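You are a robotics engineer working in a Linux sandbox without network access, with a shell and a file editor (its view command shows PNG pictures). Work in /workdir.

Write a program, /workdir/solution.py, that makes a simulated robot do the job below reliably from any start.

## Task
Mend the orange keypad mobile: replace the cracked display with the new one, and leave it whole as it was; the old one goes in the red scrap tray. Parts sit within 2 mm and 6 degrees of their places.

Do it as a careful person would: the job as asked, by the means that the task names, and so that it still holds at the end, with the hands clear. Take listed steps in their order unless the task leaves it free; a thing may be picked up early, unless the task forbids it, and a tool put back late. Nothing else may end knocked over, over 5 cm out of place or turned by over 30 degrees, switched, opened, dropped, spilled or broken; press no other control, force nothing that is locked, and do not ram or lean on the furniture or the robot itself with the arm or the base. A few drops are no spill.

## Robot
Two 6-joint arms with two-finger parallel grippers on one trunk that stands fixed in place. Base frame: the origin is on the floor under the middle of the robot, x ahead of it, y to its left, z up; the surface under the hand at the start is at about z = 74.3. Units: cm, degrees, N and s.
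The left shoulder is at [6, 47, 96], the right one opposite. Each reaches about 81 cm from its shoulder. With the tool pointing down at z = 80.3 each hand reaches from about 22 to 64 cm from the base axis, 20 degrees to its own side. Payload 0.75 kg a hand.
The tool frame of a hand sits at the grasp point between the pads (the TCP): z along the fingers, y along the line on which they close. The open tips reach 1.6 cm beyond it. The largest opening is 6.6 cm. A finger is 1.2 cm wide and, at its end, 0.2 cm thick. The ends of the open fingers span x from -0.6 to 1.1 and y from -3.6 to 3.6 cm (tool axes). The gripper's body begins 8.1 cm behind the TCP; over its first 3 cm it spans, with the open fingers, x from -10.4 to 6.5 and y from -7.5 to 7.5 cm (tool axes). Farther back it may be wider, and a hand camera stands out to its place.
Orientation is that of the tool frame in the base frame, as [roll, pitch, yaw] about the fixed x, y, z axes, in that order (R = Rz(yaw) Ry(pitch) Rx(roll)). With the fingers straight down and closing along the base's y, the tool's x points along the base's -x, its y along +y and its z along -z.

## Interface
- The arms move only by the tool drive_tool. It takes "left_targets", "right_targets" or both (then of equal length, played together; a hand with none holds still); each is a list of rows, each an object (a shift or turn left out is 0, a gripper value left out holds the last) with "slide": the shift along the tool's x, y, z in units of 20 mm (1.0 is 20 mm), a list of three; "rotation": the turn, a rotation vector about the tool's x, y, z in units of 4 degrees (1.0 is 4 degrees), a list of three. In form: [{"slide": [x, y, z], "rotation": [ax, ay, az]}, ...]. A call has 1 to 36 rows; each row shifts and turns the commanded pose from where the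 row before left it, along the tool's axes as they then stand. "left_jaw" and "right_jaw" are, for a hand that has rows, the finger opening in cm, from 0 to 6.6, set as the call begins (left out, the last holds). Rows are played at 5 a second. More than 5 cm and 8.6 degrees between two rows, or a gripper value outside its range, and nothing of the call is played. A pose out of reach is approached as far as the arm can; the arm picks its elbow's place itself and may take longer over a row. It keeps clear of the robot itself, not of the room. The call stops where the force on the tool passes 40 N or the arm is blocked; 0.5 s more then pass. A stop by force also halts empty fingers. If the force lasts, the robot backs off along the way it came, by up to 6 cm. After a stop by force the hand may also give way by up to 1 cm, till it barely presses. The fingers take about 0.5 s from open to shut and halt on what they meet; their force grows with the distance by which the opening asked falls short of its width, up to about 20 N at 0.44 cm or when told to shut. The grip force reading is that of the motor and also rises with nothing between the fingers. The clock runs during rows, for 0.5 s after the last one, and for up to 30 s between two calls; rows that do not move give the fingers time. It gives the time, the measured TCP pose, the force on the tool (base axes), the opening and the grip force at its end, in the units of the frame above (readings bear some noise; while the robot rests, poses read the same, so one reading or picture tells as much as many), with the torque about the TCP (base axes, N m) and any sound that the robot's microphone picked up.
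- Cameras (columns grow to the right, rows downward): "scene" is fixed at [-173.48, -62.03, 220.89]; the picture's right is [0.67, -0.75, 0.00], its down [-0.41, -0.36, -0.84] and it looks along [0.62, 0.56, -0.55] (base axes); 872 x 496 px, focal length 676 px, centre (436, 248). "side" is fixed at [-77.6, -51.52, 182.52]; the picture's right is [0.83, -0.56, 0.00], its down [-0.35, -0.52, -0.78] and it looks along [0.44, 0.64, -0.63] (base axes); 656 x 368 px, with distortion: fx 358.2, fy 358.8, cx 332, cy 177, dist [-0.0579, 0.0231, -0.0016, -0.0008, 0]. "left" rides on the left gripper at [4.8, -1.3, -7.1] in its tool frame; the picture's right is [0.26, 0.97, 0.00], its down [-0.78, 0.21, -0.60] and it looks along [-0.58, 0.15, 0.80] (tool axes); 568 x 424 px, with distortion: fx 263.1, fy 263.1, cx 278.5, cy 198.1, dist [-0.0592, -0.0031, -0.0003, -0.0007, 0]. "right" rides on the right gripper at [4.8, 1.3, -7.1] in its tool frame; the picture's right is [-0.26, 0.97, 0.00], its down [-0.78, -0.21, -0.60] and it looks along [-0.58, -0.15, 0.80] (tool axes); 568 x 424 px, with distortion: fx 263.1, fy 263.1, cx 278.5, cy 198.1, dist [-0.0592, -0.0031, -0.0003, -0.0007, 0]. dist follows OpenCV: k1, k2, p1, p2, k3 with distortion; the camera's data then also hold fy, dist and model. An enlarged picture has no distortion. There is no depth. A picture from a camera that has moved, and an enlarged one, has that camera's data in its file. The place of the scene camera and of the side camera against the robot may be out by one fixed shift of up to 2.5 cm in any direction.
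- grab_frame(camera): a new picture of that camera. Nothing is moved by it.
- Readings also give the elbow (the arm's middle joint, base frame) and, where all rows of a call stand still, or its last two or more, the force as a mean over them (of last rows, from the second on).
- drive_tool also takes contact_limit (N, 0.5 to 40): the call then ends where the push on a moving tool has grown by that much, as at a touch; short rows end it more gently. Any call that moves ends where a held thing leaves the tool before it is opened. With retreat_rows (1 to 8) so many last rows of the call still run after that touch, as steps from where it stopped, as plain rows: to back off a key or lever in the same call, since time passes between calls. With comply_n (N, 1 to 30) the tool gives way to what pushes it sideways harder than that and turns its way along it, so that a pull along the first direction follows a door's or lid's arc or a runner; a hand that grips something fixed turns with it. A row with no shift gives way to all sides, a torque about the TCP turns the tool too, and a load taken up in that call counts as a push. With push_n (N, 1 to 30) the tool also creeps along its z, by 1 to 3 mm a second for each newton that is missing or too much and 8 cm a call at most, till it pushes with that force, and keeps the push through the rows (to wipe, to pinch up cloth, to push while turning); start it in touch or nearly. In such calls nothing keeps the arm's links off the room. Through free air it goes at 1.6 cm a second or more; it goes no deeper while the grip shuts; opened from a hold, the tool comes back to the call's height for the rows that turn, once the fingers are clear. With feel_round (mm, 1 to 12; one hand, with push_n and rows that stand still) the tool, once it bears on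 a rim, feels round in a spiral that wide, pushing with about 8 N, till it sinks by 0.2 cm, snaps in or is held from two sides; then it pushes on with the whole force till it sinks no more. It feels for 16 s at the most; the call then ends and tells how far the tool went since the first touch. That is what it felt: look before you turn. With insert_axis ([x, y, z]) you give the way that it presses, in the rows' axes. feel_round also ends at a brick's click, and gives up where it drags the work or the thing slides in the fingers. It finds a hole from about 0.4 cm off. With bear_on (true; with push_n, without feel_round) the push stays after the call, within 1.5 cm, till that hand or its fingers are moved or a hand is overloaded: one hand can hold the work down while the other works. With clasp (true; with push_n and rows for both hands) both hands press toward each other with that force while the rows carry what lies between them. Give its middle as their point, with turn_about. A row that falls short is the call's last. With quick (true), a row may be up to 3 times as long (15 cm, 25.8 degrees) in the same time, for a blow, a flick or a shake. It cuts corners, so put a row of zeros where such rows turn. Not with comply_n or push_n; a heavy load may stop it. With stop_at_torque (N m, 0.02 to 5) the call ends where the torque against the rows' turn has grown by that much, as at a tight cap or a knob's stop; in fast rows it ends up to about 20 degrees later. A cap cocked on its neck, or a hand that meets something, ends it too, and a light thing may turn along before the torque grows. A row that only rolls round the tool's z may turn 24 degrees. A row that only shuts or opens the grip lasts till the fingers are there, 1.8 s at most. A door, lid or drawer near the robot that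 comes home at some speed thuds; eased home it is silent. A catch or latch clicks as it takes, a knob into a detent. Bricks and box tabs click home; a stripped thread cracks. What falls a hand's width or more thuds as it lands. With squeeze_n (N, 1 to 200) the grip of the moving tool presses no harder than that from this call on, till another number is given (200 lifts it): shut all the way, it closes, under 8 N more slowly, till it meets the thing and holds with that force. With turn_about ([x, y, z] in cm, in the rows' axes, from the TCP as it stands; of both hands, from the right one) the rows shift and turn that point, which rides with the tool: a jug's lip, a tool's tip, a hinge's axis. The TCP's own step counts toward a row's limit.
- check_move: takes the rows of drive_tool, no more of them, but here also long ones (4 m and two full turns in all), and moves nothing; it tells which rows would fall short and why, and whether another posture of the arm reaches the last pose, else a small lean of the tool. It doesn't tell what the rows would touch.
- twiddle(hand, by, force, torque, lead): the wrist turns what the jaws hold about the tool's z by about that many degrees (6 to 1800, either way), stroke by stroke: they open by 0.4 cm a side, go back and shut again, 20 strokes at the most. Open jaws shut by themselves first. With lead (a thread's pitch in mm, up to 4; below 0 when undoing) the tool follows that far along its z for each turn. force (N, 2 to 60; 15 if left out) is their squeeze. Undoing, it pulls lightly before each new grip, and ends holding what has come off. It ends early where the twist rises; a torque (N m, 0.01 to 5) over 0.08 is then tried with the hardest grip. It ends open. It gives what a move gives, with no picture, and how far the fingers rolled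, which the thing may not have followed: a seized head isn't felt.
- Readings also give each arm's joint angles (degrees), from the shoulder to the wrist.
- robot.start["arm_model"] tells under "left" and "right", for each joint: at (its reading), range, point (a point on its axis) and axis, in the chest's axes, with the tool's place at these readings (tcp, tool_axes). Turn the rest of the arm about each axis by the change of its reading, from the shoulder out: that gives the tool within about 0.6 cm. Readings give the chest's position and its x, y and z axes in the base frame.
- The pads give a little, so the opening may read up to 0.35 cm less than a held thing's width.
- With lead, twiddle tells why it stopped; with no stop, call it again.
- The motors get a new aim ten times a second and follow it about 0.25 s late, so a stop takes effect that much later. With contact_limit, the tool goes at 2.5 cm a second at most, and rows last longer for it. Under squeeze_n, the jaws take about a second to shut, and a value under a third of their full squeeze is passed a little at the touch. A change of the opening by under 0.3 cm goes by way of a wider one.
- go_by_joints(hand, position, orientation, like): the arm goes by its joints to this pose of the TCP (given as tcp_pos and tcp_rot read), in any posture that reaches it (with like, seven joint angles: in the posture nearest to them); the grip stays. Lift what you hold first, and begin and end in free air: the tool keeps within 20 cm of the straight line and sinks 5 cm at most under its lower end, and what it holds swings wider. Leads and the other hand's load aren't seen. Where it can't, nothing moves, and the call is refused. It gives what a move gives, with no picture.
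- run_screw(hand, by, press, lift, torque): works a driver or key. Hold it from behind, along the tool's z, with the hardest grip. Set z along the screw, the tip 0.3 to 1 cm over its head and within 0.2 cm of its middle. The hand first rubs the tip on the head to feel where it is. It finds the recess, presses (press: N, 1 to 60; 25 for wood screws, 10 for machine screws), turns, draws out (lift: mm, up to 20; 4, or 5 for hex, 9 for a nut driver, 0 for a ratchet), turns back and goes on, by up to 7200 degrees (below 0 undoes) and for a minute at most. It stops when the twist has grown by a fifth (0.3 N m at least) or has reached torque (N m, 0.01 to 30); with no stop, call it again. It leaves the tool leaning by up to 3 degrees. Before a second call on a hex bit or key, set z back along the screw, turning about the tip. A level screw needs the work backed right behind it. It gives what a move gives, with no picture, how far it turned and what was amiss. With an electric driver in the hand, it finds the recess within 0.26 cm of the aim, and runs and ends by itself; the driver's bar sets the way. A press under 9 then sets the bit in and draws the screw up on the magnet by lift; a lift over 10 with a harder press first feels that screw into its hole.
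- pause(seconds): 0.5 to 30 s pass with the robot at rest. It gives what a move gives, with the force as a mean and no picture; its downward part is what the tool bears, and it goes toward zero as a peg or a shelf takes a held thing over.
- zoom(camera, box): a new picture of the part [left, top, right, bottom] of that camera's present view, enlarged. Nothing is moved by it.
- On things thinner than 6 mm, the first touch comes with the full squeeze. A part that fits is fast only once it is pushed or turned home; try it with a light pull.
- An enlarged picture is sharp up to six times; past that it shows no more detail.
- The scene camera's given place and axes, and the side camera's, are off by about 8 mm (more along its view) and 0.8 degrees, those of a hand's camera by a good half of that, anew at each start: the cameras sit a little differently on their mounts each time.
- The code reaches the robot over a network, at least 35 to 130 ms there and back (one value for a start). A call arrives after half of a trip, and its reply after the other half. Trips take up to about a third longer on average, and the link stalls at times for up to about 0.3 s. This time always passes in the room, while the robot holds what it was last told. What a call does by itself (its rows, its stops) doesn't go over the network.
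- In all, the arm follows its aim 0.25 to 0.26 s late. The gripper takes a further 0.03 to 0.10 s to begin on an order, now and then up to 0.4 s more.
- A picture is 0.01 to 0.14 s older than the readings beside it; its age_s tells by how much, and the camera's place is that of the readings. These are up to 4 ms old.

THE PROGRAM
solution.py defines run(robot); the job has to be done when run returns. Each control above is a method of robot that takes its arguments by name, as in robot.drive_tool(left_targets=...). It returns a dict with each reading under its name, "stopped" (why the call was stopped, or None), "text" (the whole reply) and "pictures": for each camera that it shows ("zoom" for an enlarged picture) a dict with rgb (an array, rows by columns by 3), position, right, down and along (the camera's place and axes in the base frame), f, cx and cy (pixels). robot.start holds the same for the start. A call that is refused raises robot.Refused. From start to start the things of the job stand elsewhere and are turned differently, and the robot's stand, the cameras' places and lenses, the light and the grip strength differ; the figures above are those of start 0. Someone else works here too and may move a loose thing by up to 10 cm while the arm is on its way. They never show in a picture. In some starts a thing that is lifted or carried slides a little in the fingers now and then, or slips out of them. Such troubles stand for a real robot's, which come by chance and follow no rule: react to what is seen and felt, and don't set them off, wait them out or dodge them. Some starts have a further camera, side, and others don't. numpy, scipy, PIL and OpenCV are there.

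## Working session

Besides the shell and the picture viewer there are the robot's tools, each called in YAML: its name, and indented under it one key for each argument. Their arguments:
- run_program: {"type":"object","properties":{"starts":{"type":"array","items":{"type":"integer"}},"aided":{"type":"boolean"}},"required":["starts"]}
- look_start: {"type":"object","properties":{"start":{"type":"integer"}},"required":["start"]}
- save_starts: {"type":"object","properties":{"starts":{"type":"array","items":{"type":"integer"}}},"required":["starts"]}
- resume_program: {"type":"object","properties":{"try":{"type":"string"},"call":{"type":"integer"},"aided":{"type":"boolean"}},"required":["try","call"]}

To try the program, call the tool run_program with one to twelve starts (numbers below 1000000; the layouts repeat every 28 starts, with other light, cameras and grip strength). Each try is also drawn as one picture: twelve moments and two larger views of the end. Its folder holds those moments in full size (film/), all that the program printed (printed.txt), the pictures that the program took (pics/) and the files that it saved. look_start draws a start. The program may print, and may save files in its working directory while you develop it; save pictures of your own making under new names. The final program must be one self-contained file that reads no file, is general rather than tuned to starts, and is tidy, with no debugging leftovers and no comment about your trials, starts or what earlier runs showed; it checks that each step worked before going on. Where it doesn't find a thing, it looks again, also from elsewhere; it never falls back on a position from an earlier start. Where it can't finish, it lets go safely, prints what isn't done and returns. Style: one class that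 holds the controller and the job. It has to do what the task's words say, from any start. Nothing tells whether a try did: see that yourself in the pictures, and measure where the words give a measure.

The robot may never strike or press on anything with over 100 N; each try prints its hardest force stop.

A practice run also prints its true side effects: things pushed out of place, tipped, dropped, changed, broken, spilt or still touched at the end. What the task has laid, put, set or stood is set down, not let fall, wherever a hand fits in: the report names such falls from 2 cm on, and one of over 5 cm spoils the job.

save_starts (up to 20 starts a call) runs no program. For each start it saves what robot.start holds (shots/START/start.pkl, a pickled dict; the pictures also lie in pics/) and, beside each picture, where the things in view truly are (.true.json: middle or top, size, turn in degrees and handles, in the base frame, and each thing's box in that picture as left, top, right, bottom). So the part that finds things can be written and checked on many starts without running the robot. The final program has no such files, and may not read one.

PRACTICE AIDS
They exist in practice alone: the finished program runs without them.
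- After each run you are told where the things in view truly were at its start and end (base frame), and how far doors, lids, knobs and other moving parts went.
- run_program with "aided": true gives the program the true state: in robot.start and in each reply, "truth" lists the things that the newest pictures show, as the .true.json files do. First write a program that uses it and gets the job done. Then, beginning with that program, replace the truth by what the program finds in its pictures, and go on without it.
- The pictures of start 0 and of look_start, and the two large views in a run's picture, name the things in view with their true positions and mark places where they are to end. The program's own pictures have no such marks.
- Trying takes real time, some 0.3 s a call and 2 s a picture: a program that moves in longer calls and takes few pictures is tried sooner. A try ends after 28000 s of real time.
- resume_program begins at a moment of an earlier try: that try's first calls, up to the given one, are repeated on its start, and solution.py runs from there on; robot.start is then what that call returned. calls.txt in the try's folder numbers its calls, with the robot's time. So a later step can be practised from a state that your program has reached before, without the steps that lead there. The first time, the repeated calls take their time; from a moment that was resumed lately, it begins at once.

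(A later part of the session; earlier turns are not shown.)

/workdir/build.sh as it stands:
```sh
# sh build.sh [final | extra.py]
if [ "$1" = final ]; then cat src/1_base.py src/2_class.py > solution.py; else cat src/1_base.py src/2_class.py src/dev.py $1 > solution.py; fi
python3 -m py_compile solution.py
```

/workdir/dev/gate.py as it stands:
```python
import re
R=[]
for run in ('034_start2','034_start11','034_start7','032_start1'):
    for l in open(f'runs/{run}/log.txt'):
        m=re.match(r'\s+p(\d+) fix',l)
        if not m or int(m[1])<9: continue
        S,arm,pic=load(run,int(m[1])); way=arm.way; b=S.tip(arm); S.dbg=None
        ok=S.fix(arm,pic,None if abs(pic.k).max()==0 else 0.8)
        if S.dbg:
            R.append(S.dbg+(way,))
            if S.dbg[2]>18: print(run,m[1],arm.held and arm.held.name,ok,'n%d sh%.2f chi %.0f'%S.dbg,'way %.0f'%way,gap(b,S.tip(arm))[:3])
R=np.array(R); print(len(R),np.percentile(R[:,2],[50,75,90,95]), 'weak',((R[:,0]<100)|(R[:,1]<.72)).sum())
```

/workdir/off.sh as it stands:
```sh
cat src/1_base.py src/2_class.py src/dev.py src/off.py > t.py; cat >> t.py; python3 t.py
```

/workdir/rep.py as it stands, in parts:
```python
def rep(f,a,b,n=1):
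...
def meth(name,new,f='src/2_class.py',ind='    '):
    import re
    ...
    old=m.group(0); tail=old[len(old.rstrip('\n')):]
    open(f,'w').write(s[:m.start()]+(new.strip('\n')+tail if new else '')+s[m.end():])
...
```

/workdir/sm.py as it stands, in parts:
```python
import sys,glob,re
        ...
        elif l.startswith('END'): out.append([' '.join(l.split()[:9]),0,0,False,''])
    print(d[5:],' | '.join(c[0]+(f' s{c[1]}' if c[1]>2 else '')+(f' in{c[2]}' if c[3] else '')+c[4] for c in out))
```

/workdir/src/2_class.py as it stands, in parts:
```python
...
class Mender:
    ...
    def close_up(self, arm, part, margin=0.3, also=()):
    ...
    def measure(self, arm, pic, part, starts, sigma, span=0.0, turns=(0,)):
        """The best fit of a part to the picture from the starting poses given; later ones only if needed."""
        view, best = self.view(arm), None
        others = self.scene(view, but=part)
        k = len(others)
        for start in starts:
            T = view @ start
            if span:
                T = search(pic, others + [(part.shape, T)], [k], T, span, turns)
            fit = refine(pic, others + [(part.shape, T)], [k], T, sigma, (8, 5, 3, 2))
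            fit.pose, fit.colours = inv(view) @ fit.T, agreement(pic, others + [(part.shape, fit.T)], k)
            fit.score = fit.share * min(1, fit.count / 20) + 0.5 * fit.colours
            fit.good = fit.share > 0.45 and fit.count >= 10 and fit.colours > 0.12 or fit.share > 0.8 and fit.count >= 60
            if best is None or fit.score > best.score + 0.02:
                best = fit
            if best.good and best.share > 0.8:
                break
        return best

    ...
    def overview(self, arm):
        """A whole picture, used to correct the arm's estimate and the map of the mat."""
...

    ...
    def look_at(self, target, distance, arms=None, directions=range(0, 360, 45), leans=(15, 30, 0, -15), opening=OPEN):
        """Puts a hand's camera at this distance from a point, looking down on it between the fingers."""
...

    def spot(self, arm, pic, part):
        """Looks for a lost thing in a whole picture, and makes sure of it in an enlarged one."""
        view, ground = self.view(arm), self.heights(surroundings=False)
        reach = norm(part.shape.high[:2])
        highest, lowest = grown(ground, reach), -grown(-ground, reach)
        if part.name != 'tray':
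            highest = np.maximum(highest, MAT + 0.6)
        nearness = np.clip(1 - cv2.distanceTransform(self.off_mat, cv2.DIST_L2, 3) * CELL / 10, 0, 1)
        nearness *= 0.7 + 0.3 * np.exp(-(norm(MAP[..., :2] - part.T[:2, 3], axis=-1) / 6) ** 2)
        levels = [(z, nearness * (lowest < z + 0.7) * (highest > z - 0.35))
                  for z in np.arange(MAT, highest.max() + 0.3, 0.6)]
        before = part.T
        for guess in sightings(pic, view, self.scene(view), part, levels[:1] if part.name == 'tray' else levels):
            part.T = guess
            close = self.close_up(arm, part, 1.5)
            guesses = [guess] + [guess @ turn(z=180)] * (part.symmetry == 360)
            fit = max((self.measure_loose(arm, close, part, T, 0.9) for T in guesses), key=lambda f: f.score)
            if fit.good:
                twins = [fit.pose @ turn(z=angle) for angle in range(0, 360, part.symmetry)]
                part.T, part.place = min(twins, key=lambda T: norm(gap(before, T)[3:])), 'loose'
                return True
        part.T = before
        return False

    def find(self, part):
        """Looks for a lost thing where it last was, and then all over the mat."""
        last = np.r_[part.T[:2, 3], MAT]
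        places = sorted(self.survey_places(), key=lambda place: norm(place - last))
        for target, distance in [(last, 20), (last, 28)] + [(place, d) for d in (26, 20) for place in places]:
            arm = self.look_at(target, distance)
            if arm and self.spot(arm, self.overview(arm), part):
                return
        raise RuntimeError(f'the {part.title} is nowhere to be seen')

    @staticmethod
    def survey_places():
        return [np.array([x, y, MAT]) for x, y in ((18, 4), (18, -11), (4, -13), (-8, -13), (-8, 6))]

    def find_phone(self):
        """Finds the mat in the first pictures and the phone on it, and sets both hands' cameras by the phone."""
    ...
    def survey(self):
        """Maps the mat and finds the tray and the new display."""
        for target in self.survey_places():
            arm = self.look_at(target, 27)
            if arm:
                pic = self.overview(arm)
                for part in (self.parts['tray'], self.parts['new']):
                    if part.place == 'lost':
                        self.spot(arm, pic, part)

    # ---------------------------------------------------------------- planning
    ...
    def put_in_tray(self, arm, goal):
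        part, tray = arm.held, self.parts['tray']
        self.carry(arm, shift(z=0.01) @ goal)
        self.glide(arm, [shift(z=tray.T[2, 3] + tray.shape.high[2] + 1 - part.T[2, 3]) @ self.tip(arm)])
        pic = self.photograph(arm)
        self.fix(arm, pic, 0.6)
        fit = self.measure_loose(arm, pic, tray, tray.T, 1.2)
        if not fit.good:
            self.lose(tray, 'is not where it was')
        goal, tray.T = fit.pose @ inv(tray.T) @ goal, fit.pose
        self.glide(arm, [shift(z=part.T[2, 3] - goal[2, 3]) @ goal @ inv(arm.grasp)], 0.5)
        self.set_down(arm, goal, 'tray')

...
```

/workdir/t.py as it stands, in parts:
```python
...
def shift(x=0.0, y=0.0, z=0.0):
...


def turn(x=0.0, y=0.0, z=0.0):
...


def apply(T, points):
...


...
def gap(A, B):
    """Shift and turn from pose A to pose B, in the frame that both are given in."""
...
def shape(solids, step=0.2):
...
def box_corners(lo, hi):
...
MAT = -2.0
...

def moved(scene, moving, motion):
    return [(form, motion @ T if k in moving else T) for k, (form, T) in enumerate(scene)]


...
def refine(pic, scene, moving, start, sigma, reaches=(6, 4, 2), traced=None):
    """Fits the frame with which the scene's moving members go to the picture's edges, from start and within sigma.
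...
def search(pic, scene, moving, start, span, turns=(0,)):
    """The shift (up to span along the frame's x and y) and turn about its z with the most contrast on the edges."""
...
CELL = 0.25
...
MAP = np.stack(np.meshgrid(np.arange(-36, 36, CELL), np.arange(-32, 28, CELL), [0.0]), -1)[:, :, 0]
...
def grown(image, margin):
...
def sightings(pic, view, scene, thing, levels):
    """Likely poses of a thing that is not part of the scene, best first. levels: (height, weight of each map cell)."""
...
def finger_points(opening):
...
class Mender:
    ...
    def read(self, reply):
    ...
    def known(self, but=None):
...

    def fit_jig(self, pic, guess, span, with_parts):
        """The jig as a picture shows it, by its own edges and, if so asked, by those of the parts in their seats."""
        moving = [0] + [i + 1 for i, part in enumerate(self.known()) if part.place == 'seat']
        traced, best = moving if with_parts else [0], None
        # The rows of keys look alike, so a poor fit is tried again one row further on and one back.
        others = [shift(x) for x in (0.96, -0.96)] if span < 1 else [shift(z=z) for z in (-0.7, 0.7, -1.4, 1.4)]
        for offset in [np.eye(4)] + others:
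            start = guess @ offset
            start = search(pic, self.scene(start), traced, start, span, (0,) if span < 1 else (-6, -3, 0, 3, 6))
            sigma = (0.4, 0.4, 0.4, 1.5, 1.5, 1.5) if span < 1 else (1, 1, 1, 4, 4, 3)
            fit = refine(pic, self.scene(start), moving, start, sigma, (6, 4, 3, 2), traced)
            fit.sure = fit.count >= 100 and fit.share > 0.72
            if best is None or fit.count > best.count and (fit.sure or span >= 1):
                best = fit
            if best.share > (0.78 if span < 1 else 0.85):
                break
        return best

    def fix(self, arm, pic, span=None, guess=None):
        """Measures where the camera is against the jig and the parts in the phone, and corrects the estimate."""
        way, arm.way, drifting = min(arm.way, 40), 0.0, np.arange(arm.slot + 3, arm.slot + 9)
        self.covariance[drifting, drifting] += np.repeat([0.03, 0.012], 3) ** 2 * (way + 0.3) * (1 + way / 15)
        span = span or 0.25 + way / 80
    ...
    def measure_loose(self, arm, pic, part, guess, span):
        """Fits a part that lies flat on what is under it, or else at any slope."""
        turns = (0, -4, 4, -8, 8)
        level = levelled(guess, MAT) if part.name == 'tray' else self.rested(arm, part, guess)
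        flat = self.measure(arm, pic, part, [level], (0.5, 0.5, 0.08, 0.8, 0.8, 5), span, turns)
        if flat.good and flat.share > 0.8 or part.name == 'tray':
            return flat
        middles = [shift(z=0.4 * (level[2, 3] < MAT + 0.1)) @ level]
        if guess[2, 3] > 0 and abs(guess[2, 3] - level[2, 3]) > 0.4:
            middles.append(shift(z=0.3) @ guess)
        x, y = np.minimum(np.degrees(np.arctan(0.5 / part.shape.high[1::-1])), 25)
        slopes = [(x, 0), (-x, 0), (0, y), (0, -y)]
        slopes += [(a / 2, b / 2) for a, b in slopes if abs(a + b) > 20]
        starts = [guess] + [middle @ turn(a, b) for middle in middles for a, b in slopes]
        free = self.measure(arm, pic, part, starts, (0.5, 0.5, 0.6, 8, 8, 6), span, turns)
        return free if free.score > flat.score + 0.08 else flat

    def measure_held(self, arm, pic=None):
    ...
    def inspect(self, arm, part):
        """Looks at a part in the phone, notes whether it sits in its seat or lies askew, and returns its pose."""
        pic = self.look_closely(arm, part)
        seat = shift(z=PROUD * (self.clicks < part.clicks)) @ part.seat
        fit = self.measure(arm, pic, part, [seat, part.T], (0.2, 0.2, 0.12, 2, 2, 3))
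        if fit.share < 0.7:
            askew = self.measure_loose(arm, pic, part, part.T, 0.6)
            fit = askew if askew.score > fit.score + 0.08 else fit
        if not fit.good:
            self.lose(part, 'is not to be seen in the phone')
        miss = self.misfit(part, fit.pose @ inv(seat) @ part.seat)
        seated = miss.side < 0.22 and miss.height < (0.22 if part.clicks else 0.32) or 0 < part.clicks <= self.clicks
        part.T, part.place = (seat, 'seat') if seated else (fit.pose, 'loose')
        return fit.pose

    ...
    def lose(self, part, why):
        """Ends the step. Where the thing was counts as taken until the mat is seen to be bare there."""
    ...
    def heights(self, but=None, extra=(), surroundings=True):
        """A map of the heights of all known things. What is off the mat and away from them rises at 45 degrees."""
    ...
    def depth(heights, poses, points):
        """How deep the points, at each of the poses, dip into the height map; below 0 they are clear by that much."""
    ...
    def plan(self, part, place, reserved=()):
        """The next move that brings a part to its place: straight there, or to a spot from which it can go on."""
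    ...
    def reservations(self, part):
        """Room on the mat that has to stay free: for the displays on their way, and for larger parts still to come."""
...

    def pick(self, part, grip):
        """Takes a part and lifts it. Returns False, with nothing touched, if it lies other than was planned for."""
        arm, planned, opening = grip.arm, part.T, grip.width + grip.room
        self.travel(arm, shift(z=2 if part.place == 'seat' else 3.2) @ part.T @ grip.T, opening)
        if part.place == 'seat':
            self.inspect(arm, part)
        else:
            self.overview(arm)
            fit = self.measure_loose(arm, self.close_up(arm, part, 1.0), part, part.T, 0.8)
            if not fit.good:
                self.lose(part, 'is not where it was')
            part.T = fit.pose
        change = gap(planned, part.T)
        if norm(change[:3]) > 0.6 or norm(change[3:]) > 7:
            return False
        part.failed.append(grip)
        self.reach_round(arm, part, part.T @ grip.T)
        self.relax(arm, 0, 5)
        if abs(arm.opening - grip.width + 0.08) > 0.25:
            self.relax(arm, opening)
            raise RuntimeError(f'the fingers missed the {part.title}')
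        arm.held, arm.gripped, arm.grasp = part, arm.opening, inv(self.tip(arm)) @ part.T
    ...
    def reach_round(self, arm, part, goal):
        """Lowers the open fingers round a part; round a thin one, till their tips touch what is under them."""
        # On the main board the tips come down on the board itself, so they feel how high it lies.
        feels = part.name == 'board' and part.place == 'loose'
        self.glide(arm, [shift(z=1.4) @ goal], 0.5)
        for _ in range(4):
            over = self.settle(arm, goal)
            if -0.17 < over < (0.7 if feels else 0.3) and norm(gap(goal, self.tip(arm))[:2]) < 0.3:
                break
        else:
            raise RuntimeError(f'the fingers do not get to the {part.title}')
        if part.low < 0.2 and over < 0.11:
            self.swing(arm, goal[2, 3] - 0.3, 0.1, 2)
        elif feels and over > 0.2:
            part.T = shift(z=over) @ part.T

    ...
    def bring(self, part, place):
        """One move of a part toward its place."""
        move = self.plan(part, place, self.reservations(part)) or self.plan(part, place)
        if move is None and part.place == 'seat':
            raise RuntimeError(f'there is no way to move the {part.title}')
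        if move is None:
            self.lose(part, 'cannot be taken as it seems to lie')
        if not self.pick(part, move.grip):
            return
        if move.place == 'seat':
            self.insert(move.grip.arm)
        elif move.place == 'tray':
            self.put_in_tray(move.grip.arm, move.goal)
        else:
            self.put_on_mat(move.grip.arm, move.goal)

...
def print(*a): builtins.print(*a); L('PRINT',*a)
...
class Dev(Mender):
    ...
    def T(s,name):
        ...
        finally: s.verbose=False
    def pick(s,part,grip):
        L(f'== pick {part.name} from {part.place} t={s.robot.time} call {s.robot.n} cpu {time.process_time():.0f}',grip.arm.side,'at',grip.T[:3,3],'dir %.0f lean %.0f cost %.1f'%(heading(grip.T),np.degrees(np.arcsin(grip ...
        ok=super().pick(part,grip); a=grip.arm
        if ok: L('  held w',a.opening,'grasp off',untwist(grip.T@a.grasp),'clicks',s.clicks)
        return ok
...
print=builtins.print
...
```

View /workdir/m.png

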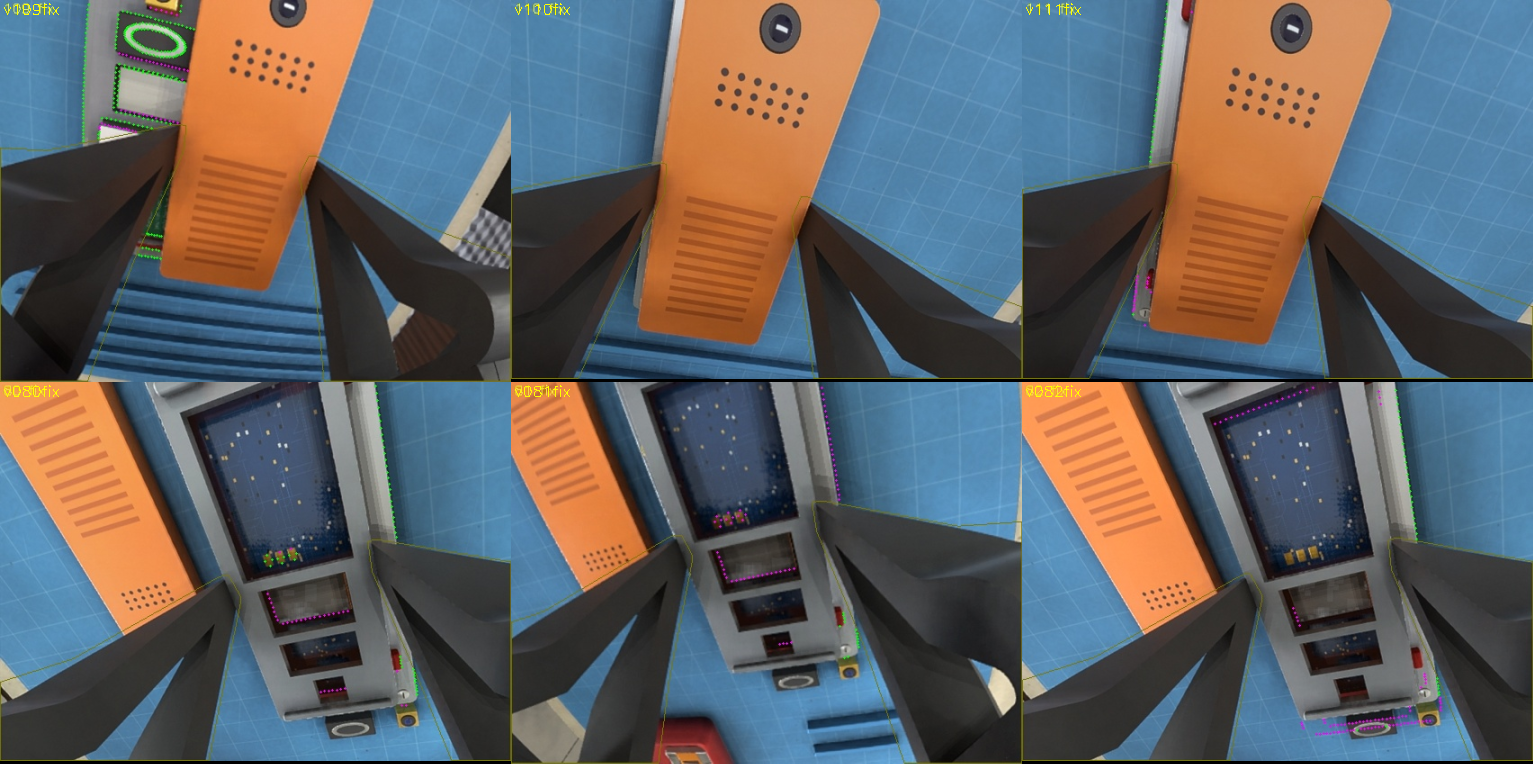

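```bash
cd /workdir && python3 - <<'E'
from rep import *
meth('fit_jig','''    def fit_jig(self, pic, guess, span, with_parts):
        """The jig as a picture shows it, by its own edges and, if so asked, by those of the parts in their seats."""
        moving = [0] + [i + 1 for i, part in enumerate(self.known()) if part.place == 'seat']
        traced, scene, best = moving if with_parts else [0], self.scene(guess), None
        if span < 1:
            # The rows of keys look alike, so a poor fit is tried again one row further on and one back.
            trials = [(guess, 0)] * (span < 0.5) + [(guess @ shift(x), span) for x in (0, 0.96, -0.96)]
            turns, sigma, enough = (0,), (0.4, 0.4, 0.4, 1.5, 1.5, 1.5), 0.8
        else:
            trials = [(guess @ shift(z=z), span) for z in (0, -0.7, 0.7, -1.4, 1.4)]
            turns, sigma, enough = (-6, -3, 0, 3, 6), (1, 1, 1, 4, 4, 3), 0.85
        for start, reach in trials:
            if reach:
                start = search(pic, moved(scene, moving, start @ inv(guess)), traced, start, reach, turns)
            fit = refine(pic, moved(scene, moving, start @ inv(guess)), moving, start, sigma, (6, 4, 3, 2), traced)
            fit.sure = fit.count >= 120 and fit.share > 0.72
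            if best is None or fit.count > best.count and (fit.sure or norm(gap(guess, start)[:2]) < 2 * span):
                best = fit
            if best.share > enough:
                break
        return best
''')
rep(1,"""def moved(scene""","""def apart(form, A, B):
    \"\"\"How far the top corners of a shape lie apart, at the most, between two poses.\"\"\"
    corners = box_corners(form.low, form.high)[1::2]
    return norm(apply(A, corners) - apply(B, corners), axis=1).max()


def moved(scene""")
rep(2,"""        return free if free.score > flat.score + 0.08 else flat
""","""        return self.likelier(part, flat, free)

    @staticmethod
    def likelier(part, plain, odd):
        \"\"\"Of two fits the plain one, unless the odd one is clearly better and clearly different.\"\"\"
        alike = plain.good and apart(part.shape, plain.pose, odd.pose) < 0.3
        return odd if odd.score > plain.score + 0.08 and not alike else plain
""")
rep(2,"""            askew = self.measure_loose(arm, pic, part, part.T, 0.6)
            fit = askew if askew.score > fit.score + 0.08 else fit
""","""            fit = self.likelier(part, fit, self.measure_loose(arm, pic, part, part.T, 0.6))
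""")
rep(2,'''    def pick(self, part, grip):
        """Takes a part and lifts it. Returns False, with nothing touched, if it lies other than was planned for."""''',
'''    def pick(self, part, grip, leeway):
        """Takes a part and lifts it. Returns False, with nothing touched, if it lies too far from where it was thought."""''')
rep(2,"if norm(change[:3]) > 0.6 or norm(change[3:]) > 7:","if norm(change[:3]) > 0.6 * leeway or norm(change[3:]) > 7 * leeway:")
rep(2,"""        move = self.plan(part, place, self.reservations(part)) or self.plan(part, place)
        if move is None and part.place == 'seat':
            raise RuntimeError(f'there is no way to move the {part.title}')
        if move is None:
            self.lose(part, 'cannot be taken as it seems to lie')
        if not self.pick(part, move.grip):
            return
""","""        for leeway in (1, 1, 2, 4):
            move = self.plan(part, place, self.reservations(part)) or self.plan(part, place)
            if move is None and part.place == 'seat':
                raise RuntimeError(f'there is no way to move the {part.title}')
            if move is None:
                self.lose(part, 'cannot be taken as it seems to lie')
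            if self.pick(part, move.grip, leeway):
                break
        else:
            self.lose(part, 'seems to lie otherwise at each look')
""")
rep(2,"if part.low < 0.2 and over < 0.11:","if over < 0.11 and self.depth(self.heights(), goal, finger_points(arm.opening)[:12]) > -0.15 > part.low - 0.35:")
rep(2,"if over < 0.11 and self.depth(self.heights(), goal, finger_points(arm.opening)[:12]) > -0.15 > part.low - 0.35:","if part.low < 0.2 and over < 0.11 and self.depth(self.heights(), goal, finger_points(arm.opening)) > -0.15:")
rep(3,"def pick(s,part,grip):","def pick(s,part,grip,leeway):")
rep(3,"super().pick(part,grip)","super().pick(part,grip,leeway)")
E
sh build.sh; time sh off.sh < dev/gate.py;  awk '/== pick battery from mat/{f=1} f{print; n++} n>22{exit}' runs/034_start11/log.txt | sed 's/  */ /g; s/ d \[.*TRUE/ T/; s/ F \[.*, / F/' | cut -c1-130; grep -n "see tray" runs/034_start11/log.txt | sed 's/  */ /g; s/ d \[.*TRUE/ T/'
```

```text
== pick battery from mat t=624.7 call 527 cpu 102 left at [0. 0. 0.73] dir 0 lean 20 cost 1.1
 p104 fix l ok 222/252 jump [-0.03 0.03 0.02 0.13 0.08 0.07] tip [-8.87 7.81 1.43]
 p105 see battery BAD sh0.02 n5 col-0.86 [-7.95 8.76 -2. 0. -0. 8.13] T -3.4,6.6 z-2.0..-1.0 y-1 t0
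 p105 see battery BAD sh0.07 n11 col-0.82 [-7.88 8.53 -1.51 15.29 -1.15 3.77] T -3.4,6.6 z-2.0..-1.0 y-1 t0
PRINT Trying again: the battery is not where it was.
 aim 0.8 s [-0.03 -0.07 -0.09 -0.09 0.1 -0.03]
 p106 fix l ok 352/419 jump [ 0.05 -0.04 -0.01 -0.31 0.22 -0.03] tip [-9.55 9.1 8.17]
 p107 see battery ok sh0.77 n109 col0.72 [-3.47 6.67 -2.18 0.09 0.69 -0.76] T -3.4,6.6 z-2.0..-1.0 y-1 t0
 p107 see battery ok sh0.95 n135 col0.73 [-3.36 6.65 -2.43 0.05 0.6 -0.77] T -3.4,6.6 z-2.0..-1.0 y-1 t0
 p107 see battery BAD sh0.08 n11 col0.23 [ -3.08 6.01 -1.99 -0.02 -0.05 177.9 ] T -3.4,6.6 z-2.0..-1.0 y-1 t0
 p107 see battery ok sh0.55 n93 col0.47 [ -3.35 6.65 -2.25 17.93 0.94 177.93] T -3.4,6.6 z-2.0..-1.0 y-1 t0
== pick battery from loose t=642.3 call 537 cpu 109 left at [0. 0. 0.77] dir -90 lean -25 cost 7.2
 p108 fix l ok 118/124 jump [-0.27 -0.44 -0.27 -0.4 -0.04 -0.01] tip [-3.7 6.06 1.22]
 p109 see battery ok sh0.99 n160 col0.72 [-3.3 6.55 -1.93 0.04 0.45 -0.67] T -3.4,6.6 z-2.0..-1.0 y-1 t0
 settle 6 [ 0.01 -0.08 0.01 -0.08 -0.42 0.15]
 shut w 5.21 tip [-3.3 6.47 -1.16]
 p110 see battery ok sh0.91 n110 col0.64 [-3.16 6.7 -1.11 0.35 0.13 -0.63] T -3.2,6.7 z-1.2..-0.1 y-1 t1
 held w 5.21 grasp off [ 0.02 0.09 0.01 -0. 0.66 -0.16] clicks 1
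 carry to [ 9. -16.25 -2. 0. 0. 0. ]
 p111 fix l ok 162/297 jump [-0.02 -0.07 -0.05 -0.07 0.05 0.01] tip [ 8.81 -16.78 0.95]
 p112 see battery ok sh0.92 n111 col0.65 [ 8.84 -16.69 0.19 -0.35 0.23 -0.31] T 8.9,-16.6 z0.0..1.2 y0 t1
 settle 5 [-0.02 0.03 0.25 0.31 -0.06 -0.17]
 let go [ 8.99 -16.22 -1.85 0.31 -0.06 -0.17] F5.8]
10: p10 see tray ok sh0.75 n12 col0.53 [ 19.61 -11.92 -2.01 0.03 0.01 86.91] T 20.0,-13.0 z-2.0..0.4 y-3 t0
107: p48 see tray ok sh0.49 n37 col0.40 [ 21.05 -11.93 -2.09 -0.05 -0.1 87.39] T 20.0,-13.0 z-2.0..0.4 y-3 t0Traceback (most recent call last):
  File "/workdir/t.py", line 1863, in <module>
    ok=S.fix(arm,pic,None if abs(pic.k).max()==0 else 0.8)
  File "/workdir/t.py", line 964, in fix
    fit = self.fit_jig(pic, guess, span, with_parts=True)
  File "/workdir/t.py", line 942, in fit_jig
    trials = [(guess, 0)] * (span < 0.5) + [(guess @ shift(x), span) for x in (0, 0.96, -0.96)]
             ~~~~~~~~~~~~~^~~~~~~~~~~~~~
TypeError: can't multiply sequence by non-int of type 'numpy.bool'

real	0m7.574s
user	0m7.117s
sys	0m0.653s
```

```bash
cd /workdir && python3 - <<'E'
from rep import *
rep(2,"""            trials = [(guess, 0)] * (span < 0.5) + [(guess @ shift(x), span) for x in (0, 0.96, -0.96)]
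""","""            trials = ([(guess, 0)] if span < 0.5 else []) + [(guess @ shift(x), span) for x in (0, 0.96, -0.96)]
""")
rep(2,"""            fit.good = fit.share > 0.45""","""            fit.sure = fit.share > 0.68 and fit.count >= 40
            fit.good = fit.share > 0.45""")
meth('spot','''    def spot(self, arm, pic, part):
        """Looks for a lost thing in a whole picture and then in enlarged ones. Returns the best fit, if any is good."""
        view, ground = self.view(arm), self.heights(surroundings=False)
        reach = norm(part.shape.high[:2])
        highest, lowest = grown(ground, reach), -grown(-ground, reach)
        if part.name != 'tray':
            highest = np.maximum(highest, MAT + 0.6)
        nearness = np.clip(1 - cv2.distanceTransform(self.off_mat, cv2.DIST_L2, 3) * CELL / 10, 0, 1)
        nearness *= 0.7 + 0.3 * np.exp(-(norm(MAP[..., :2] - part.T[:2, 3], axis=-1) / 6) ** 2)
        levels = [(z, nearness * (lowest < z + 0.7) * (highest > z - 0.35))
                  for z in np.arange(MAT, highest.max() + 0.3, 0.6)]
        before, best = part.T, None
        squarish = 0.7 < part.shape.high[1] / part.shape.high[0] < 1.4
        for guess in sightings(pic, view, self.scene(view), part, levels[:1] if part.name == 'tray' else levels):
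            part.T = guess
            close = self.close_up(arm, part, 1.5)
            for angle in range(0, part.symmetry, 90 if squarish else 180):
                fit = self.measure_loose(arm, close, part, guess @ turn(z=angle), 1.2)
                if fit.good and (best is None or fit.score > best.score):
                    best = fit
            if best and best.sure:
                break
        twins = [best.pose @ turn(z=angle) for angle in range(0, 360, part.symmetry)] if best else [before]
        part.T = min(twins, key=lambda T: norm(gap(before, T)[3:]))
        return best
''')
meth('find','''    def find(self, part):
        """Looks for a lost thing where it last was, and then all over the mat."""
        last = np.r_[part.T[:2, 3], MAT]
        places = sorted(self.survey_places(), key=lambda place: norm(place - last))
        for target, distance in [(last, 20), (last, 28)] + [(place, d) for d in (26, 20) for place in places]:
            arm = self.look_at(target, distance)
            fit = arm and self.spot(arm, self.overview(arm), part)
            if fit and not fit.sure:
                arm = self.look_at(part.T[:3, 3], 22 if part.name == 'tray' else 17)
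                fit = arm and self.spot(arm, self.overview(arm), part)
            if fit:
                part.place = 'loose'
                return
        raise RuntimeError(f'the {part.title} is nowhere to be seen')
''')
rep(2,"""                    if part.place == 'lost':
                        self.spot(arm, pic, part)
""","""                    fit = part.place == 'lost' and self.spot(arm, pic, part)
                    if fit and fit.sure:
                        part.place = 'loose'
""")
rep(2,"""            self.overview(arm)
            fit = self.measure_loose(arm, self.close_up(arm, part, 1.0), part, part.T, 0.8)
            if not fit.good:
""","""            whole = self.overview(arm)
            fit = self.measure_loose(arm, self.close_up(arm, part, 1.0), part, part.T, 0.8)
            if fit.share < 0.82:
                fit = self.likelier(part, fit, self.measure_loose(arm, whole, part, part.T, 3))
            if not fit.good:
""")
rep(2,"""        fit = self.measure_loose(arm, pic, tray, tray.T, 1.2)
        if not fit.good:""","""        fit = self.measure_loose(arm, pic, tray, tray.T, 1.2)
        if not fit.good or fit.share < 0.6:""")
E
sh build.sh; time sh off.sh < dev/gate.py; grep -h "see tray" runs/03[1-4]_*/log.txt | sed 's/  */ /g' | awk '{printf "%s %s %s|", $1,$5,$6} END{print ""}'; grep -n "self.dbg" src/2_class.py
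```

```text
034_start2 31 None True n324 sh0.90 chi 23 way 138 [-0.62 -0.16 -0.  ]
034_start2 57 None True n424 sh0.86 chi 20 way 1 [-0.    0.03 -0.03]
034_start2 58 None True n415 sh0.88 chi 26 way 49 [ 0.27 -0.37 -0.2 ]
034_start2 96 None True n445 sh0.83 chi 27 way 3 [-0.09  0.05 -0.05]
034_start2 111 cover False n49 sh0.98 chi 41 way 9 [0. 0. 0.]
034_start2 116 None True n571 sh0.88 chi 46 way 1 [-0.03 -0.01  0.34]
034_start2 118 None True n468 sh0.84 chi 24 way 23 [-0.02 -0.04  0.05]
034_start2 127 None True n559 sh0.90 chi 21 way 1 [0.14 0.02 0.14]
034_start11 28 speaker True n87 sh0.91 chi 29 way 22 [-0.03 -0.19 -0.4 ]
034_start11 64 None True n411 sh0.85 chi 28 way 2 [-0.02 -0.03 -0.07]
034_start11 83 frame False n79 sh0.91 chi 107 way 15 [0. 0. 0.]
034_start11 102 None True n431 sh0.82 chi 35 way 2 [-0.09  0.05 -0.05]
034_start11 127 cover True n47 sh1.00 chi 27 way 9 [-0.03 -0.31 -0.06]
034_start11 128 cover True n42 sh1.00 chi 28 way 0 [-0.03 -0.32 -0.07]
034_start7 73 None True n406 sh0.82 chi 22 way 2 [-0.03  0.04 -0.03]
034_start7 74 None True n395 sh0.86 chi 18 way 48 [ 0.24 -0.48 -0.29]
034_start7 99 None True n278 sh0.81 chi 34 way 2 [ 0.05  0.01 -0.  ]
269 [ 2.33  5.83 11.94 21.76] weak 70
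p12 sh0.96 n55|p10 sh0.93 n27|p48 sh0.99 n66|p11 sh0.96 n107|p48 sh0.98 n79|p9 sh0.95 n79|p47 sh0.98 n52|p10 sh0.96 n50|p48 sh0.96 n69|p12 sh0.96 n55|p53 sh0.98 n57|p10 sh0.96 n52|p48 sh0.99 n71|p12 sh0.96 n47|p51 sh1.00 n51|p21 sh0.96 n110|p12 sh0.96 n98|p49 sh0.97 n63|p10 sh0.75 n12|p48 sh0.49 n37|p10 sh0.96 n52|p48 sh0.99 n73|p10 sh0.96 n51|p217 sh0.98 n52|p10 sh0.94 n46|p47 sh0.97 n65|
332:        self.dbg = (fit.count, fit.share, surprise @ weight @ surprise)
real	3m2.194s
user	2m54.811s
sys	0m6.641s
```

```bash
cd /workdir && sed -i '/self.dbg = /d' src/2_class.py && sh build.sh
```

```text
(no output)
```

run_program:
  starts: [8,9,10,12,13,14,15,17]
  aided: true

```text
start 8: the program ran to its end; ended at 680 s after 546 calls; force stops 0; side effects: none; picture: runs/035_start8/film.png
truly, at the start (base frame, cm): new display middle [43.0, -13.7, 75.0], turned -94.0 degrees; front shell middle [45.0, 4.0, 76.9], turned -90.0 degrees; grey middle frame middle [45.0, 4.0, 77.3], turned -90.0 degrees; orange back cover middle [45.0, 4.0, 78.2], turned -90.0 degrees; red scrap tray top [32.0, -16.0, 74.7], turned -93.0 degrees; white spray pump middle [28.5, -34.3, 78.7], turned -90.0 degrees; red scrap tray middle [32.0, -16.0, 75.5], turned -93.0 degrees; yellow cloth middle [46.0, -37.5, 75.5]; phone repair leaflet middle [71.0, 9.9, 87.3], turned -88.0 degrees
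truly, at the end (base frame, cm): new display middle [45.0, 0.7, 76.9], turned -90.0 degrees; blue main board middle [45.0, 4.0, 77.4], turned -90.0 degrees; green phone battery middle [45.0, 6.9, 77.8], turned -90.0 degrees; black speaker box middle [45.0, 0.6, 77.8], turned -90.0 degrees; camera module middle [45.0, -1.2, 77.8], turned -90.0 degrees; front shell middle [45.0, 4.0, 76.9], turned -90.0 degrees; grey middle frame middle [45.0, 4.0, 77.3], turned -90.0 degrees; orange back cover middle [45.0, 4.0, 78.2], turned -90.0 degrees; cracked display middle [32.0, -16.0, 75.0], turned -93.0 degrees; red scrap tray top [31.8, -16.0, 74.7], turned -93.0 degrees; white spray pump middle [28.5, -34.3, 78.7], turned -90.0 degrees; yellow cloth middle [46.0, -37.5, 75.5]; red scrap tray middle [31.8, -16.0, 75.5], turned -93.0 degrees
The new display is in, the phone is closed and the cracked display lies in the tray.

start 9: the program ran to its end; ended at 1326 s after 1058 calls; force stops 0; side effects: none; picture: runs/035_start9/film.png
truly, at the start (base frame, cm): new display middle [49.4, -18.7, 75.1], turned -102.0 degrees; front shell middle [45.0, 4.0, 76.9], turned -90.0 degrees; grey middle frame middle [45.0, 4.0, 77.3], turned -90.0 degrees; orange back cover middle [45.0, 4.0, 78.2], turned -90.0 degrees; red scrap tray top [32.0, -16.0, 74.7], turned -93.0 degrees; red scrap tray middle [32.0, -16.0, 75.5], turned -93.0 degrees; white spray pump middle [28.5, -34.3, 78.7], turned -90.0 degrees; yellow cloth middle [46.0, -37.5, 75.5]; phone repair leaflet middle [71.7, 9.9, 87.3], turned -94.0 degrees
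truly, at the end (base frame, cm): new display middle [45.0, 0.8, 76.9], turned -90.0 degrees; blue main board middle [45.0, 4.0, 77.4], turned -90.0 degrees; green phone battery middle [45.0, 6.9, 77.8], turned -90.0 degrees; black speaker box middle [45.0, 0.5, 77.8], turned -90.0 degrees; camera module middle [45.0, -1.2, 77.8], turned -90.0 degrees; front shell middle [45.0, 4.0, 76.9], turned -90.0 degrees; grey middle frame middle [45.0, 4.0, 77.3], turned -90.0 degrees; orange back cover middle [45.0, 4.0, 78.2], turned -90.0 degrees; cracked display middle [32.0, -16.0, 75.0], turned -94.0 degrees; red scrap tray top [31.8, -16.0, 74.7], turned -93.0 degrees; white spray pump middle [28.5, -34.3, 78.7], turned -90.0 degrees; yellow cloth middle [46.0, -37.5, 75.5]; red scrap tray middle [31.8, -16.0, 75.5], turned -93.0 degrees
The new display is in, the phone is closed and the cracked display lies in the tray.

start 10: the program ran to its end; ended at 628 s after 476 calls; force stops 0; side effects: none; picture: runs/035_start10/film.png
truly, at the start (base frame, cm): new display middle [54.8, -8.8, 74.6], turned -91.0 degrees; front shell middle [45.0, 4.0, 76.9], turned -90.0 degrees; grey middle frame middle [45.0, 4.0, 77.3], turned -90.0 degrees; orange back cover middle [45.0, 4.0, 78.2], turned -90.0 degrees; red scrap tray top [32.0, -16.0, 74.7], turned -93.0 degrees; red scrap tray middle [32.0, -16.0, 75.5], turned -93.0 degrees; white spray pump middle [28.5, -34.3, 78.7], turned -90.0 degrees; yellow cloth middle [46.0, -37.5, 75.5]
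truly, at the end (base frame, cm): new display middle [45.0, 0.8, 76.9], turned -90.0 degrees; blue main board middle [45.0, 4.0, 77.4], turned -90.0 degrees; green phone battery middle [45.0, 6.9, 77.8], turned -90.0 degrees; black speaker box middle [44.9, 0.6, 77.8], turned -90.0 degrees; camera module middle [45.0, -1.2, 77.8], turned -90.0 degrees; front shell middle [45.0, 4.0, 76.9], turned -90.0 degrees; grey middle frame middle [45.0, 4.0, 77.3], turned -90.0 degrees; orange back cover middle [45.0, 4.0, 78.2], turned -90.0 degrees; cracked display middle [31.8, -15.9, 75.0], turned -93.0 degrees; red scrap tray top [31.7, -16.0, 74.7], turned -93.0 degrees; white spray pump middle [28.5, -34.3, 78.7], turned -90.0 degrees; yellow cloth middle [46.0, -37.5, 75.5]; red scrap tray middle [31.7, -16.0, 75.5], turned -93.0 degrees
The new display is in, the phone is closed and the cracked display lies in the tray.

start 12: the program ran to its end; ended at 615 s after 483 calls; force stops 0; side effects: none; picture: runs/035_start12/film.png
truly, at the start (base frame, cm): new display middle [51.3, -12.0, 75.2], turned -103.0 degrees; front shell middle [45.0, 4.0, 76.9], turned -90.0 degrees; grey middle frame middle [45.0, 4.0, 77.3], turned -90.0 degrees; orange back cover middle [45.0, 4.0, 78.2], turned -90.0 degrees; red scrap tray top [32.0, -16.0, 74.7], turned -93.0 degrees; white spray pump middle [28.5, -34.3, 78.7], turned -90.0 degrees; red scrap tray middle [32.0, -16.0, 75.5], turned -93.0 degrees; yellow cloth middle [46.0, -37.5, 75.5]; phone repair leaflet middle [71.7, -5.5, 87.3], turned -88.0 degrees
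truly, at the end (base frame, cm): new display middle [45.0, 0.8, 76.9], turned -90.0 degrees; blue main board middle [45.0, 4.0, 77.4], turned -90.0 degrees; green phone battery middle [45.0, 6.9, 77.8], turned -90.0 degrees; black speaker box middle [45.0, 0.5, 77.8], turned -90.0 degrees; camera module middle [45.0, -1.3, 77.8], turned -90.0 degrees; front shell middle [45.0, 4.0, 76.9], turned -90.0 degrees; grey middle frame middle [45.0, 4.0, 77.3], turned -90.0 degrees; orange back cover middle [45.0, 4.0, 78.2], turned -90.0 degrees; cracked display middle [31.8, -16.0, 75.0], turned -94.0 degrees; red scrap tray top [31.9, -16.0, 74.7], turned -93.0 degrees; white spray pump middle [28.5, -34.3, 78.7], turned -90.0 degrees; yellow cloth middle [46.0, -37.5, 75.5]; red scrap tray middle [31.9, -16.0, 75.5], turned -93.0 degrees
The new display is in, the phone is closed and the cracked display lies in the tray.

start 13: the program ran to its end; ended at 665 s after 537 calls; force stops 0; side effects: none; picture: runs/035_start13/film.png
truly, at the start (base frame, cm): new display middle [44.4, -15.9, 75.0], turned -109.0 degrees; front shell middle [45.0, -1.0, 76.9], turned -90.0 degrees; grey middle frame middle [45.0, -1.0, 77.3], turned -90.0 degrees; orange back cover middle [45.0, -1.0, 78.2], turned -90.0 degrees; red scrap tray top [32.0, -21.0, 74.7], turned -93.0 degrees; red scrap tray middle [32.0, -21.0, 75.5], turned -93.0 degrees; white spray pump middle [28.5, -39.3, 78.7], turned -90.0 degrees; yellow cloth middle [46.0, -42.5, 75.5]; phone repair leaflet middle [72.9, -8.5, 87.3], turned -95.0 degrees
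truly, at the end (base frame, cm): new display middle [45.0, -4.2, 76.9], turned -90.0 degrees; front shell middle [45.0, -1.0, 76.9], turned -90.0 degrees; grey middle frame middle [45.0, -1.0, 77.3], turned -90.0 degrees; orange back cover middle [45.0, -1.0, 78.2], turned -90.0 degrees; cracked display middle [32.1, -20.7, 75.0], turned -94.0 degrees; red scrap tray top [31.9, -21.0, 74.7], turned -93.0 degrees; white spray pump middle [28.5, -39.3, 78.7], turned -90.0 degrees; red scrap tray middle [31.9, -21.0, 75.5], turned -93.0 degrees; yellow cloth middle [46.0, -42.5, 75.5]
Trying again: the fingers do not get to the back cover.
The new display is in, the phone is closed and the cracked display lies in the tray.

start 14: the program ran to its end; ended at 772 s after 580 calls; force stops 0; side effects: none; picture: runs/035_start14/film.png
truly, at the start (base frame, cm): new display middle [43.1, -17.9, 75.1], turned -113.0 degrees; front shell middle [45.0, 4.0, 76.9], turned -90.0 degrees; grey middle frame middle [45.0, 4.0, 77.3], turned -90.0 degrees; orange back cover middle [45.0, 4.0, 78.2], turned -90.0 degrees; red scrap tray top [32.0, -16.0, 74.7], turned -93.0 degrees; red scrap tray middle [32.0, -16.0, 75.5], turned -93.0 degrees; white spray pump middle [28.5, -34.3, 78.7], turned -90.0 degrees; yellow cloth middle [46.0, -37.5, 75.5]
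truly, at the end (base frame, cm): new display middle [45.0, 0.8, 76.9], turned -90.0 degrees; blue main board middle [45.0, 4.0, 77.4], turned -90.0 degrees; green phone battery middle [45.0, 6.9, 77.8], turned -90.0 degrees; black speaker box middle [45.0, 0.6, 77.8], turned -90.0 degrees; camera module middle [45.0, -1.2, 77.8], turned -90.0 degrees; front shell middle [45.0, 4.0, 76.9], turned -90.0 degrees; grey middle frame middle [45.0, 4.0, 77.3], turned -90.0 degrees; orange back cover middle [45.0, 4.0, 78.2], turned -90.0 degrees; cracked display middle [32.2, -16.0, 75.0], turned -93.0 degrees; red scrap tray top [32.1, -15.9, 74.7], turned -93.0 degrees; white spray pump middle [28.5, -34.3, 78.7], turned -90.0 degrees; yellow cloth middle [46.0, -37.5, 75.5]; red scrap tray middle [32.1, -15.9, 75.5], turned -93.0 degrees
Trying again: the middle frame slipped out of the fingers.
The new display is in, the phone is closed and the cracked display lies in the tray.

start 15: the program ran to its end; ended at 718 s after 567 calls; force stops 0; side effects: none; picture: runs/035_start15/film.png
truly, at the start (base frame, cm): new display middle [41.0, -20.0, 74.6], turned -86.0 degrees; front shell middle [45.0, -1.0, 76.9], turned -90.0 degrees; grey middle frame middle [45.0, -1.0, 77.3], turned -90.0 degrees; orange back cover middle [45.0, -1.0, 78.2], turned -90.0 degrees; red scrap tray top [32.0, -21.0, 74.7], turned -93.0 degrees; white spray pump middle [28.5, -39.3, 78.7], turned -90.0 degrees; red scrap tray middle [32.0, -21.0, 75.5], turned -93.0 degrees; yellow cloth middle [46.0, -42.5, 75.5]; phone repair leaflet middle [72.8, 2.9, 87.3], turned -92.0 degrees
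truly, at the end (base frame, cm): new display middle [45.0, -4.3, 76.9], turned -90.0 degrees; blue main board middle [45.0, -1.0, 77.4], turned -90.0 degrees; green phone battery middle [45.0, 1.8, 77.8], turned -90.0 degrees; black speaker box middle [45.0, -4.4, 77.8], turned -90.0 degrees; camera module middle [45.0, -6.2, 77.8], turned -90.0 degrees; front shell middle [45.0, -1.0, 76.9], turned -90.0 degrees; grey middle frame middle [45.0, -1.0, 77.3], turned -90.0 degrees; orange back cover middle [45.0, -1.0, 78.2], turned -90.0 degrees; cracked display middle [31.9, -20.9, 75.0], turned -93.0 degrees; red scrap tray top [31.8, -21.0, 74.7], turned -93.0 degrees; white spray pump middle [28.5, -39.3, 78.7], turned -90.0 degrees; red scrap tray middle [31.8, -21.0, 75.5], turned -93.0 degrees; yellow cloth middle [46.0, -42.5, 75.5]
The new display is in, the phone is closed and the cracked display lies in the tray.

start 17: the program ran to its end; ended at 609 s after 478 calls; force stops 0; side effects: none; picture: runs/035_start17/film.png
truly, at the start (base frame, cm): new display middle [51.3, -5.2, 75.0], turned -123.0 degrees; front shell middle [45.0, 9.0, 76.9], turned -90.0 degrees; grey middle frame middle [45.0, 9.0, 77.3], turned -90.0 degrees; orange back cover middle [45.0, 9.0, 78.2], turned -90.0 degrees; red scrap tray top [32.0, -11.0, 74.7], turned -93.0 degrees; red scrap tray middle [32.0, -11.0, 75.5], turned -93.0 degrees; white spray pump middle [28.5, -29.3, 78.7], turned -90.0 degrees; yellow cloth middle [46.0, -32.5, 75.5]; phone repair leaflet middle [73.6, 5.0, 87.3], turned -96.0 degrees
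truly, at the end (base frame, cm): new display middle [45.0, 5.8, 76.9], turned -90.0 degrees; blue main board middle [45.0, 9.0, 77.4], turned -90.0 degrees; green phone battery middle [45.0, 11.9, 77.8], turned -90.0 degrees; black speaker box middle [45.0, 5.6, 77.8], turned -90.0 degrees; camera module middle [45.0, 3.8, 77.8], turned -90.0 degrees; front shell middle [45.0, 9.0, 76.9], turned -90.0 degrees; grey middle frame middle [45.0, 9.0, 77.3], turned -90.0 degrees; orange back cover middle [45.0, 9.0, 78.2], turned -90.0 degrees; cracked display middle [31.8, -11.1, 75.0], turned -93.0 degrees; red scrap tray top [31.8, -11.0, 74.7], turned -93.0 degrees; white spray pump middle [28.5, -29.3, 78.7], turned -90.0 degrees; yellow cloth middle [46.0, -32.5, 75.5]; red scrap tray middle [31.8, -11.0, 75.5], turned -93.0 degrees
The new display is in, the phone is closed and the cracked display lies in the tray.
```

```bash
cd /workdir; python3 - <<'E'
s=open('sm.py').read()
s=s.replace("""print(d[5:],' | '.join(c[0]+(f' s{c[1]}' if c[1]>2 else '')+(f' in{c[2]}' if c[3] else '')+c[4] for c in out))""",
"""def dull(c): return len(sys.argv)<3 and not c[0].startswith('END') and '<l' not in c[0][1:].replace('new<l','') and ' c' not in c[0] and c[1]<=2 and c[2]<=1 and c[4] in ('',' pop',' snap')
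    print(d[5:],len(out)-1,'picks:',' | '.join(c[0]+(f' s{c[1]}' if c[1]>2 else '')+(f' in{c[2]}' if c[3] else '')+c[4] for c in out if not dull(c)))""")
open('sm.py','w').write(s)
E
python3 sm.py 035
```

```text
035_start10 14 picks: new<l r15 in1 | fram<m l20 in2 snap | END t 627.5 calls 476 pics 107 cpu 100
035_start12 14 picks: new<l r15 in1 | fram<m l15 in2 snap | END t 615.4 calls 483 pics 106 cpu 98
035_start13 15 picks: cove<s l15 s4 !the fingers do not get to the back cover. | cove<s r15 s4 pop | fram<s r15 pop snap pop | new<l r15 in1 | spea<m r15 in2 | END t 665.0 calls 537 pics 111 cpu 112
035_start14 18 picks: new<l r15 s3 | fram<m l15 in0 !the middle frame slipped out of the fingers. | fram<l l15 in1 snap | spea<m r15 in2 | END t 771.8 calls 580 pics 124 cpu 136
035_start15 15 picks: cove<s l15 s3 pop | fram<s r15 s3 pop snap pop | new<l r15 in1 | boar<m l20 c3.9 | boar<m l30 c7.4 in2 | came<m r15 in4 | cove<m l15 in3 snap | END t 717.8 calls 567 pics 117 cpu 129
035_start17 14 picks: new<l r30 c4.2 in1 | spea<m l15 in3 pop snap | END t 608.5 calls 478 pics 107 cpu 96
035_start8 17 picks: new<l r15 c4.2 in1 | boar<m l15 in2 | fram<m l15 in2 snap | spea<m r15 s3 in1 | END t 679.9 calls 546 pics 112 cpu 100
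035_start9 26 picks: cove<s l15 s4 pop | fram<s l15 s4 pop | new<l r15 | fram<m l15 in2 snap pop snap | spea<m r15 in2 | batt<m l15 in2 | cove<m l15 in5 | cove<l l15 s5 pop | fram<l l15 pop | fram<m l20 s3 in1 snap | came<m l15 in3 | spea<m r15 s4 in1 | END t 1326.2 calls 1058 pics 192 cpu 187
```

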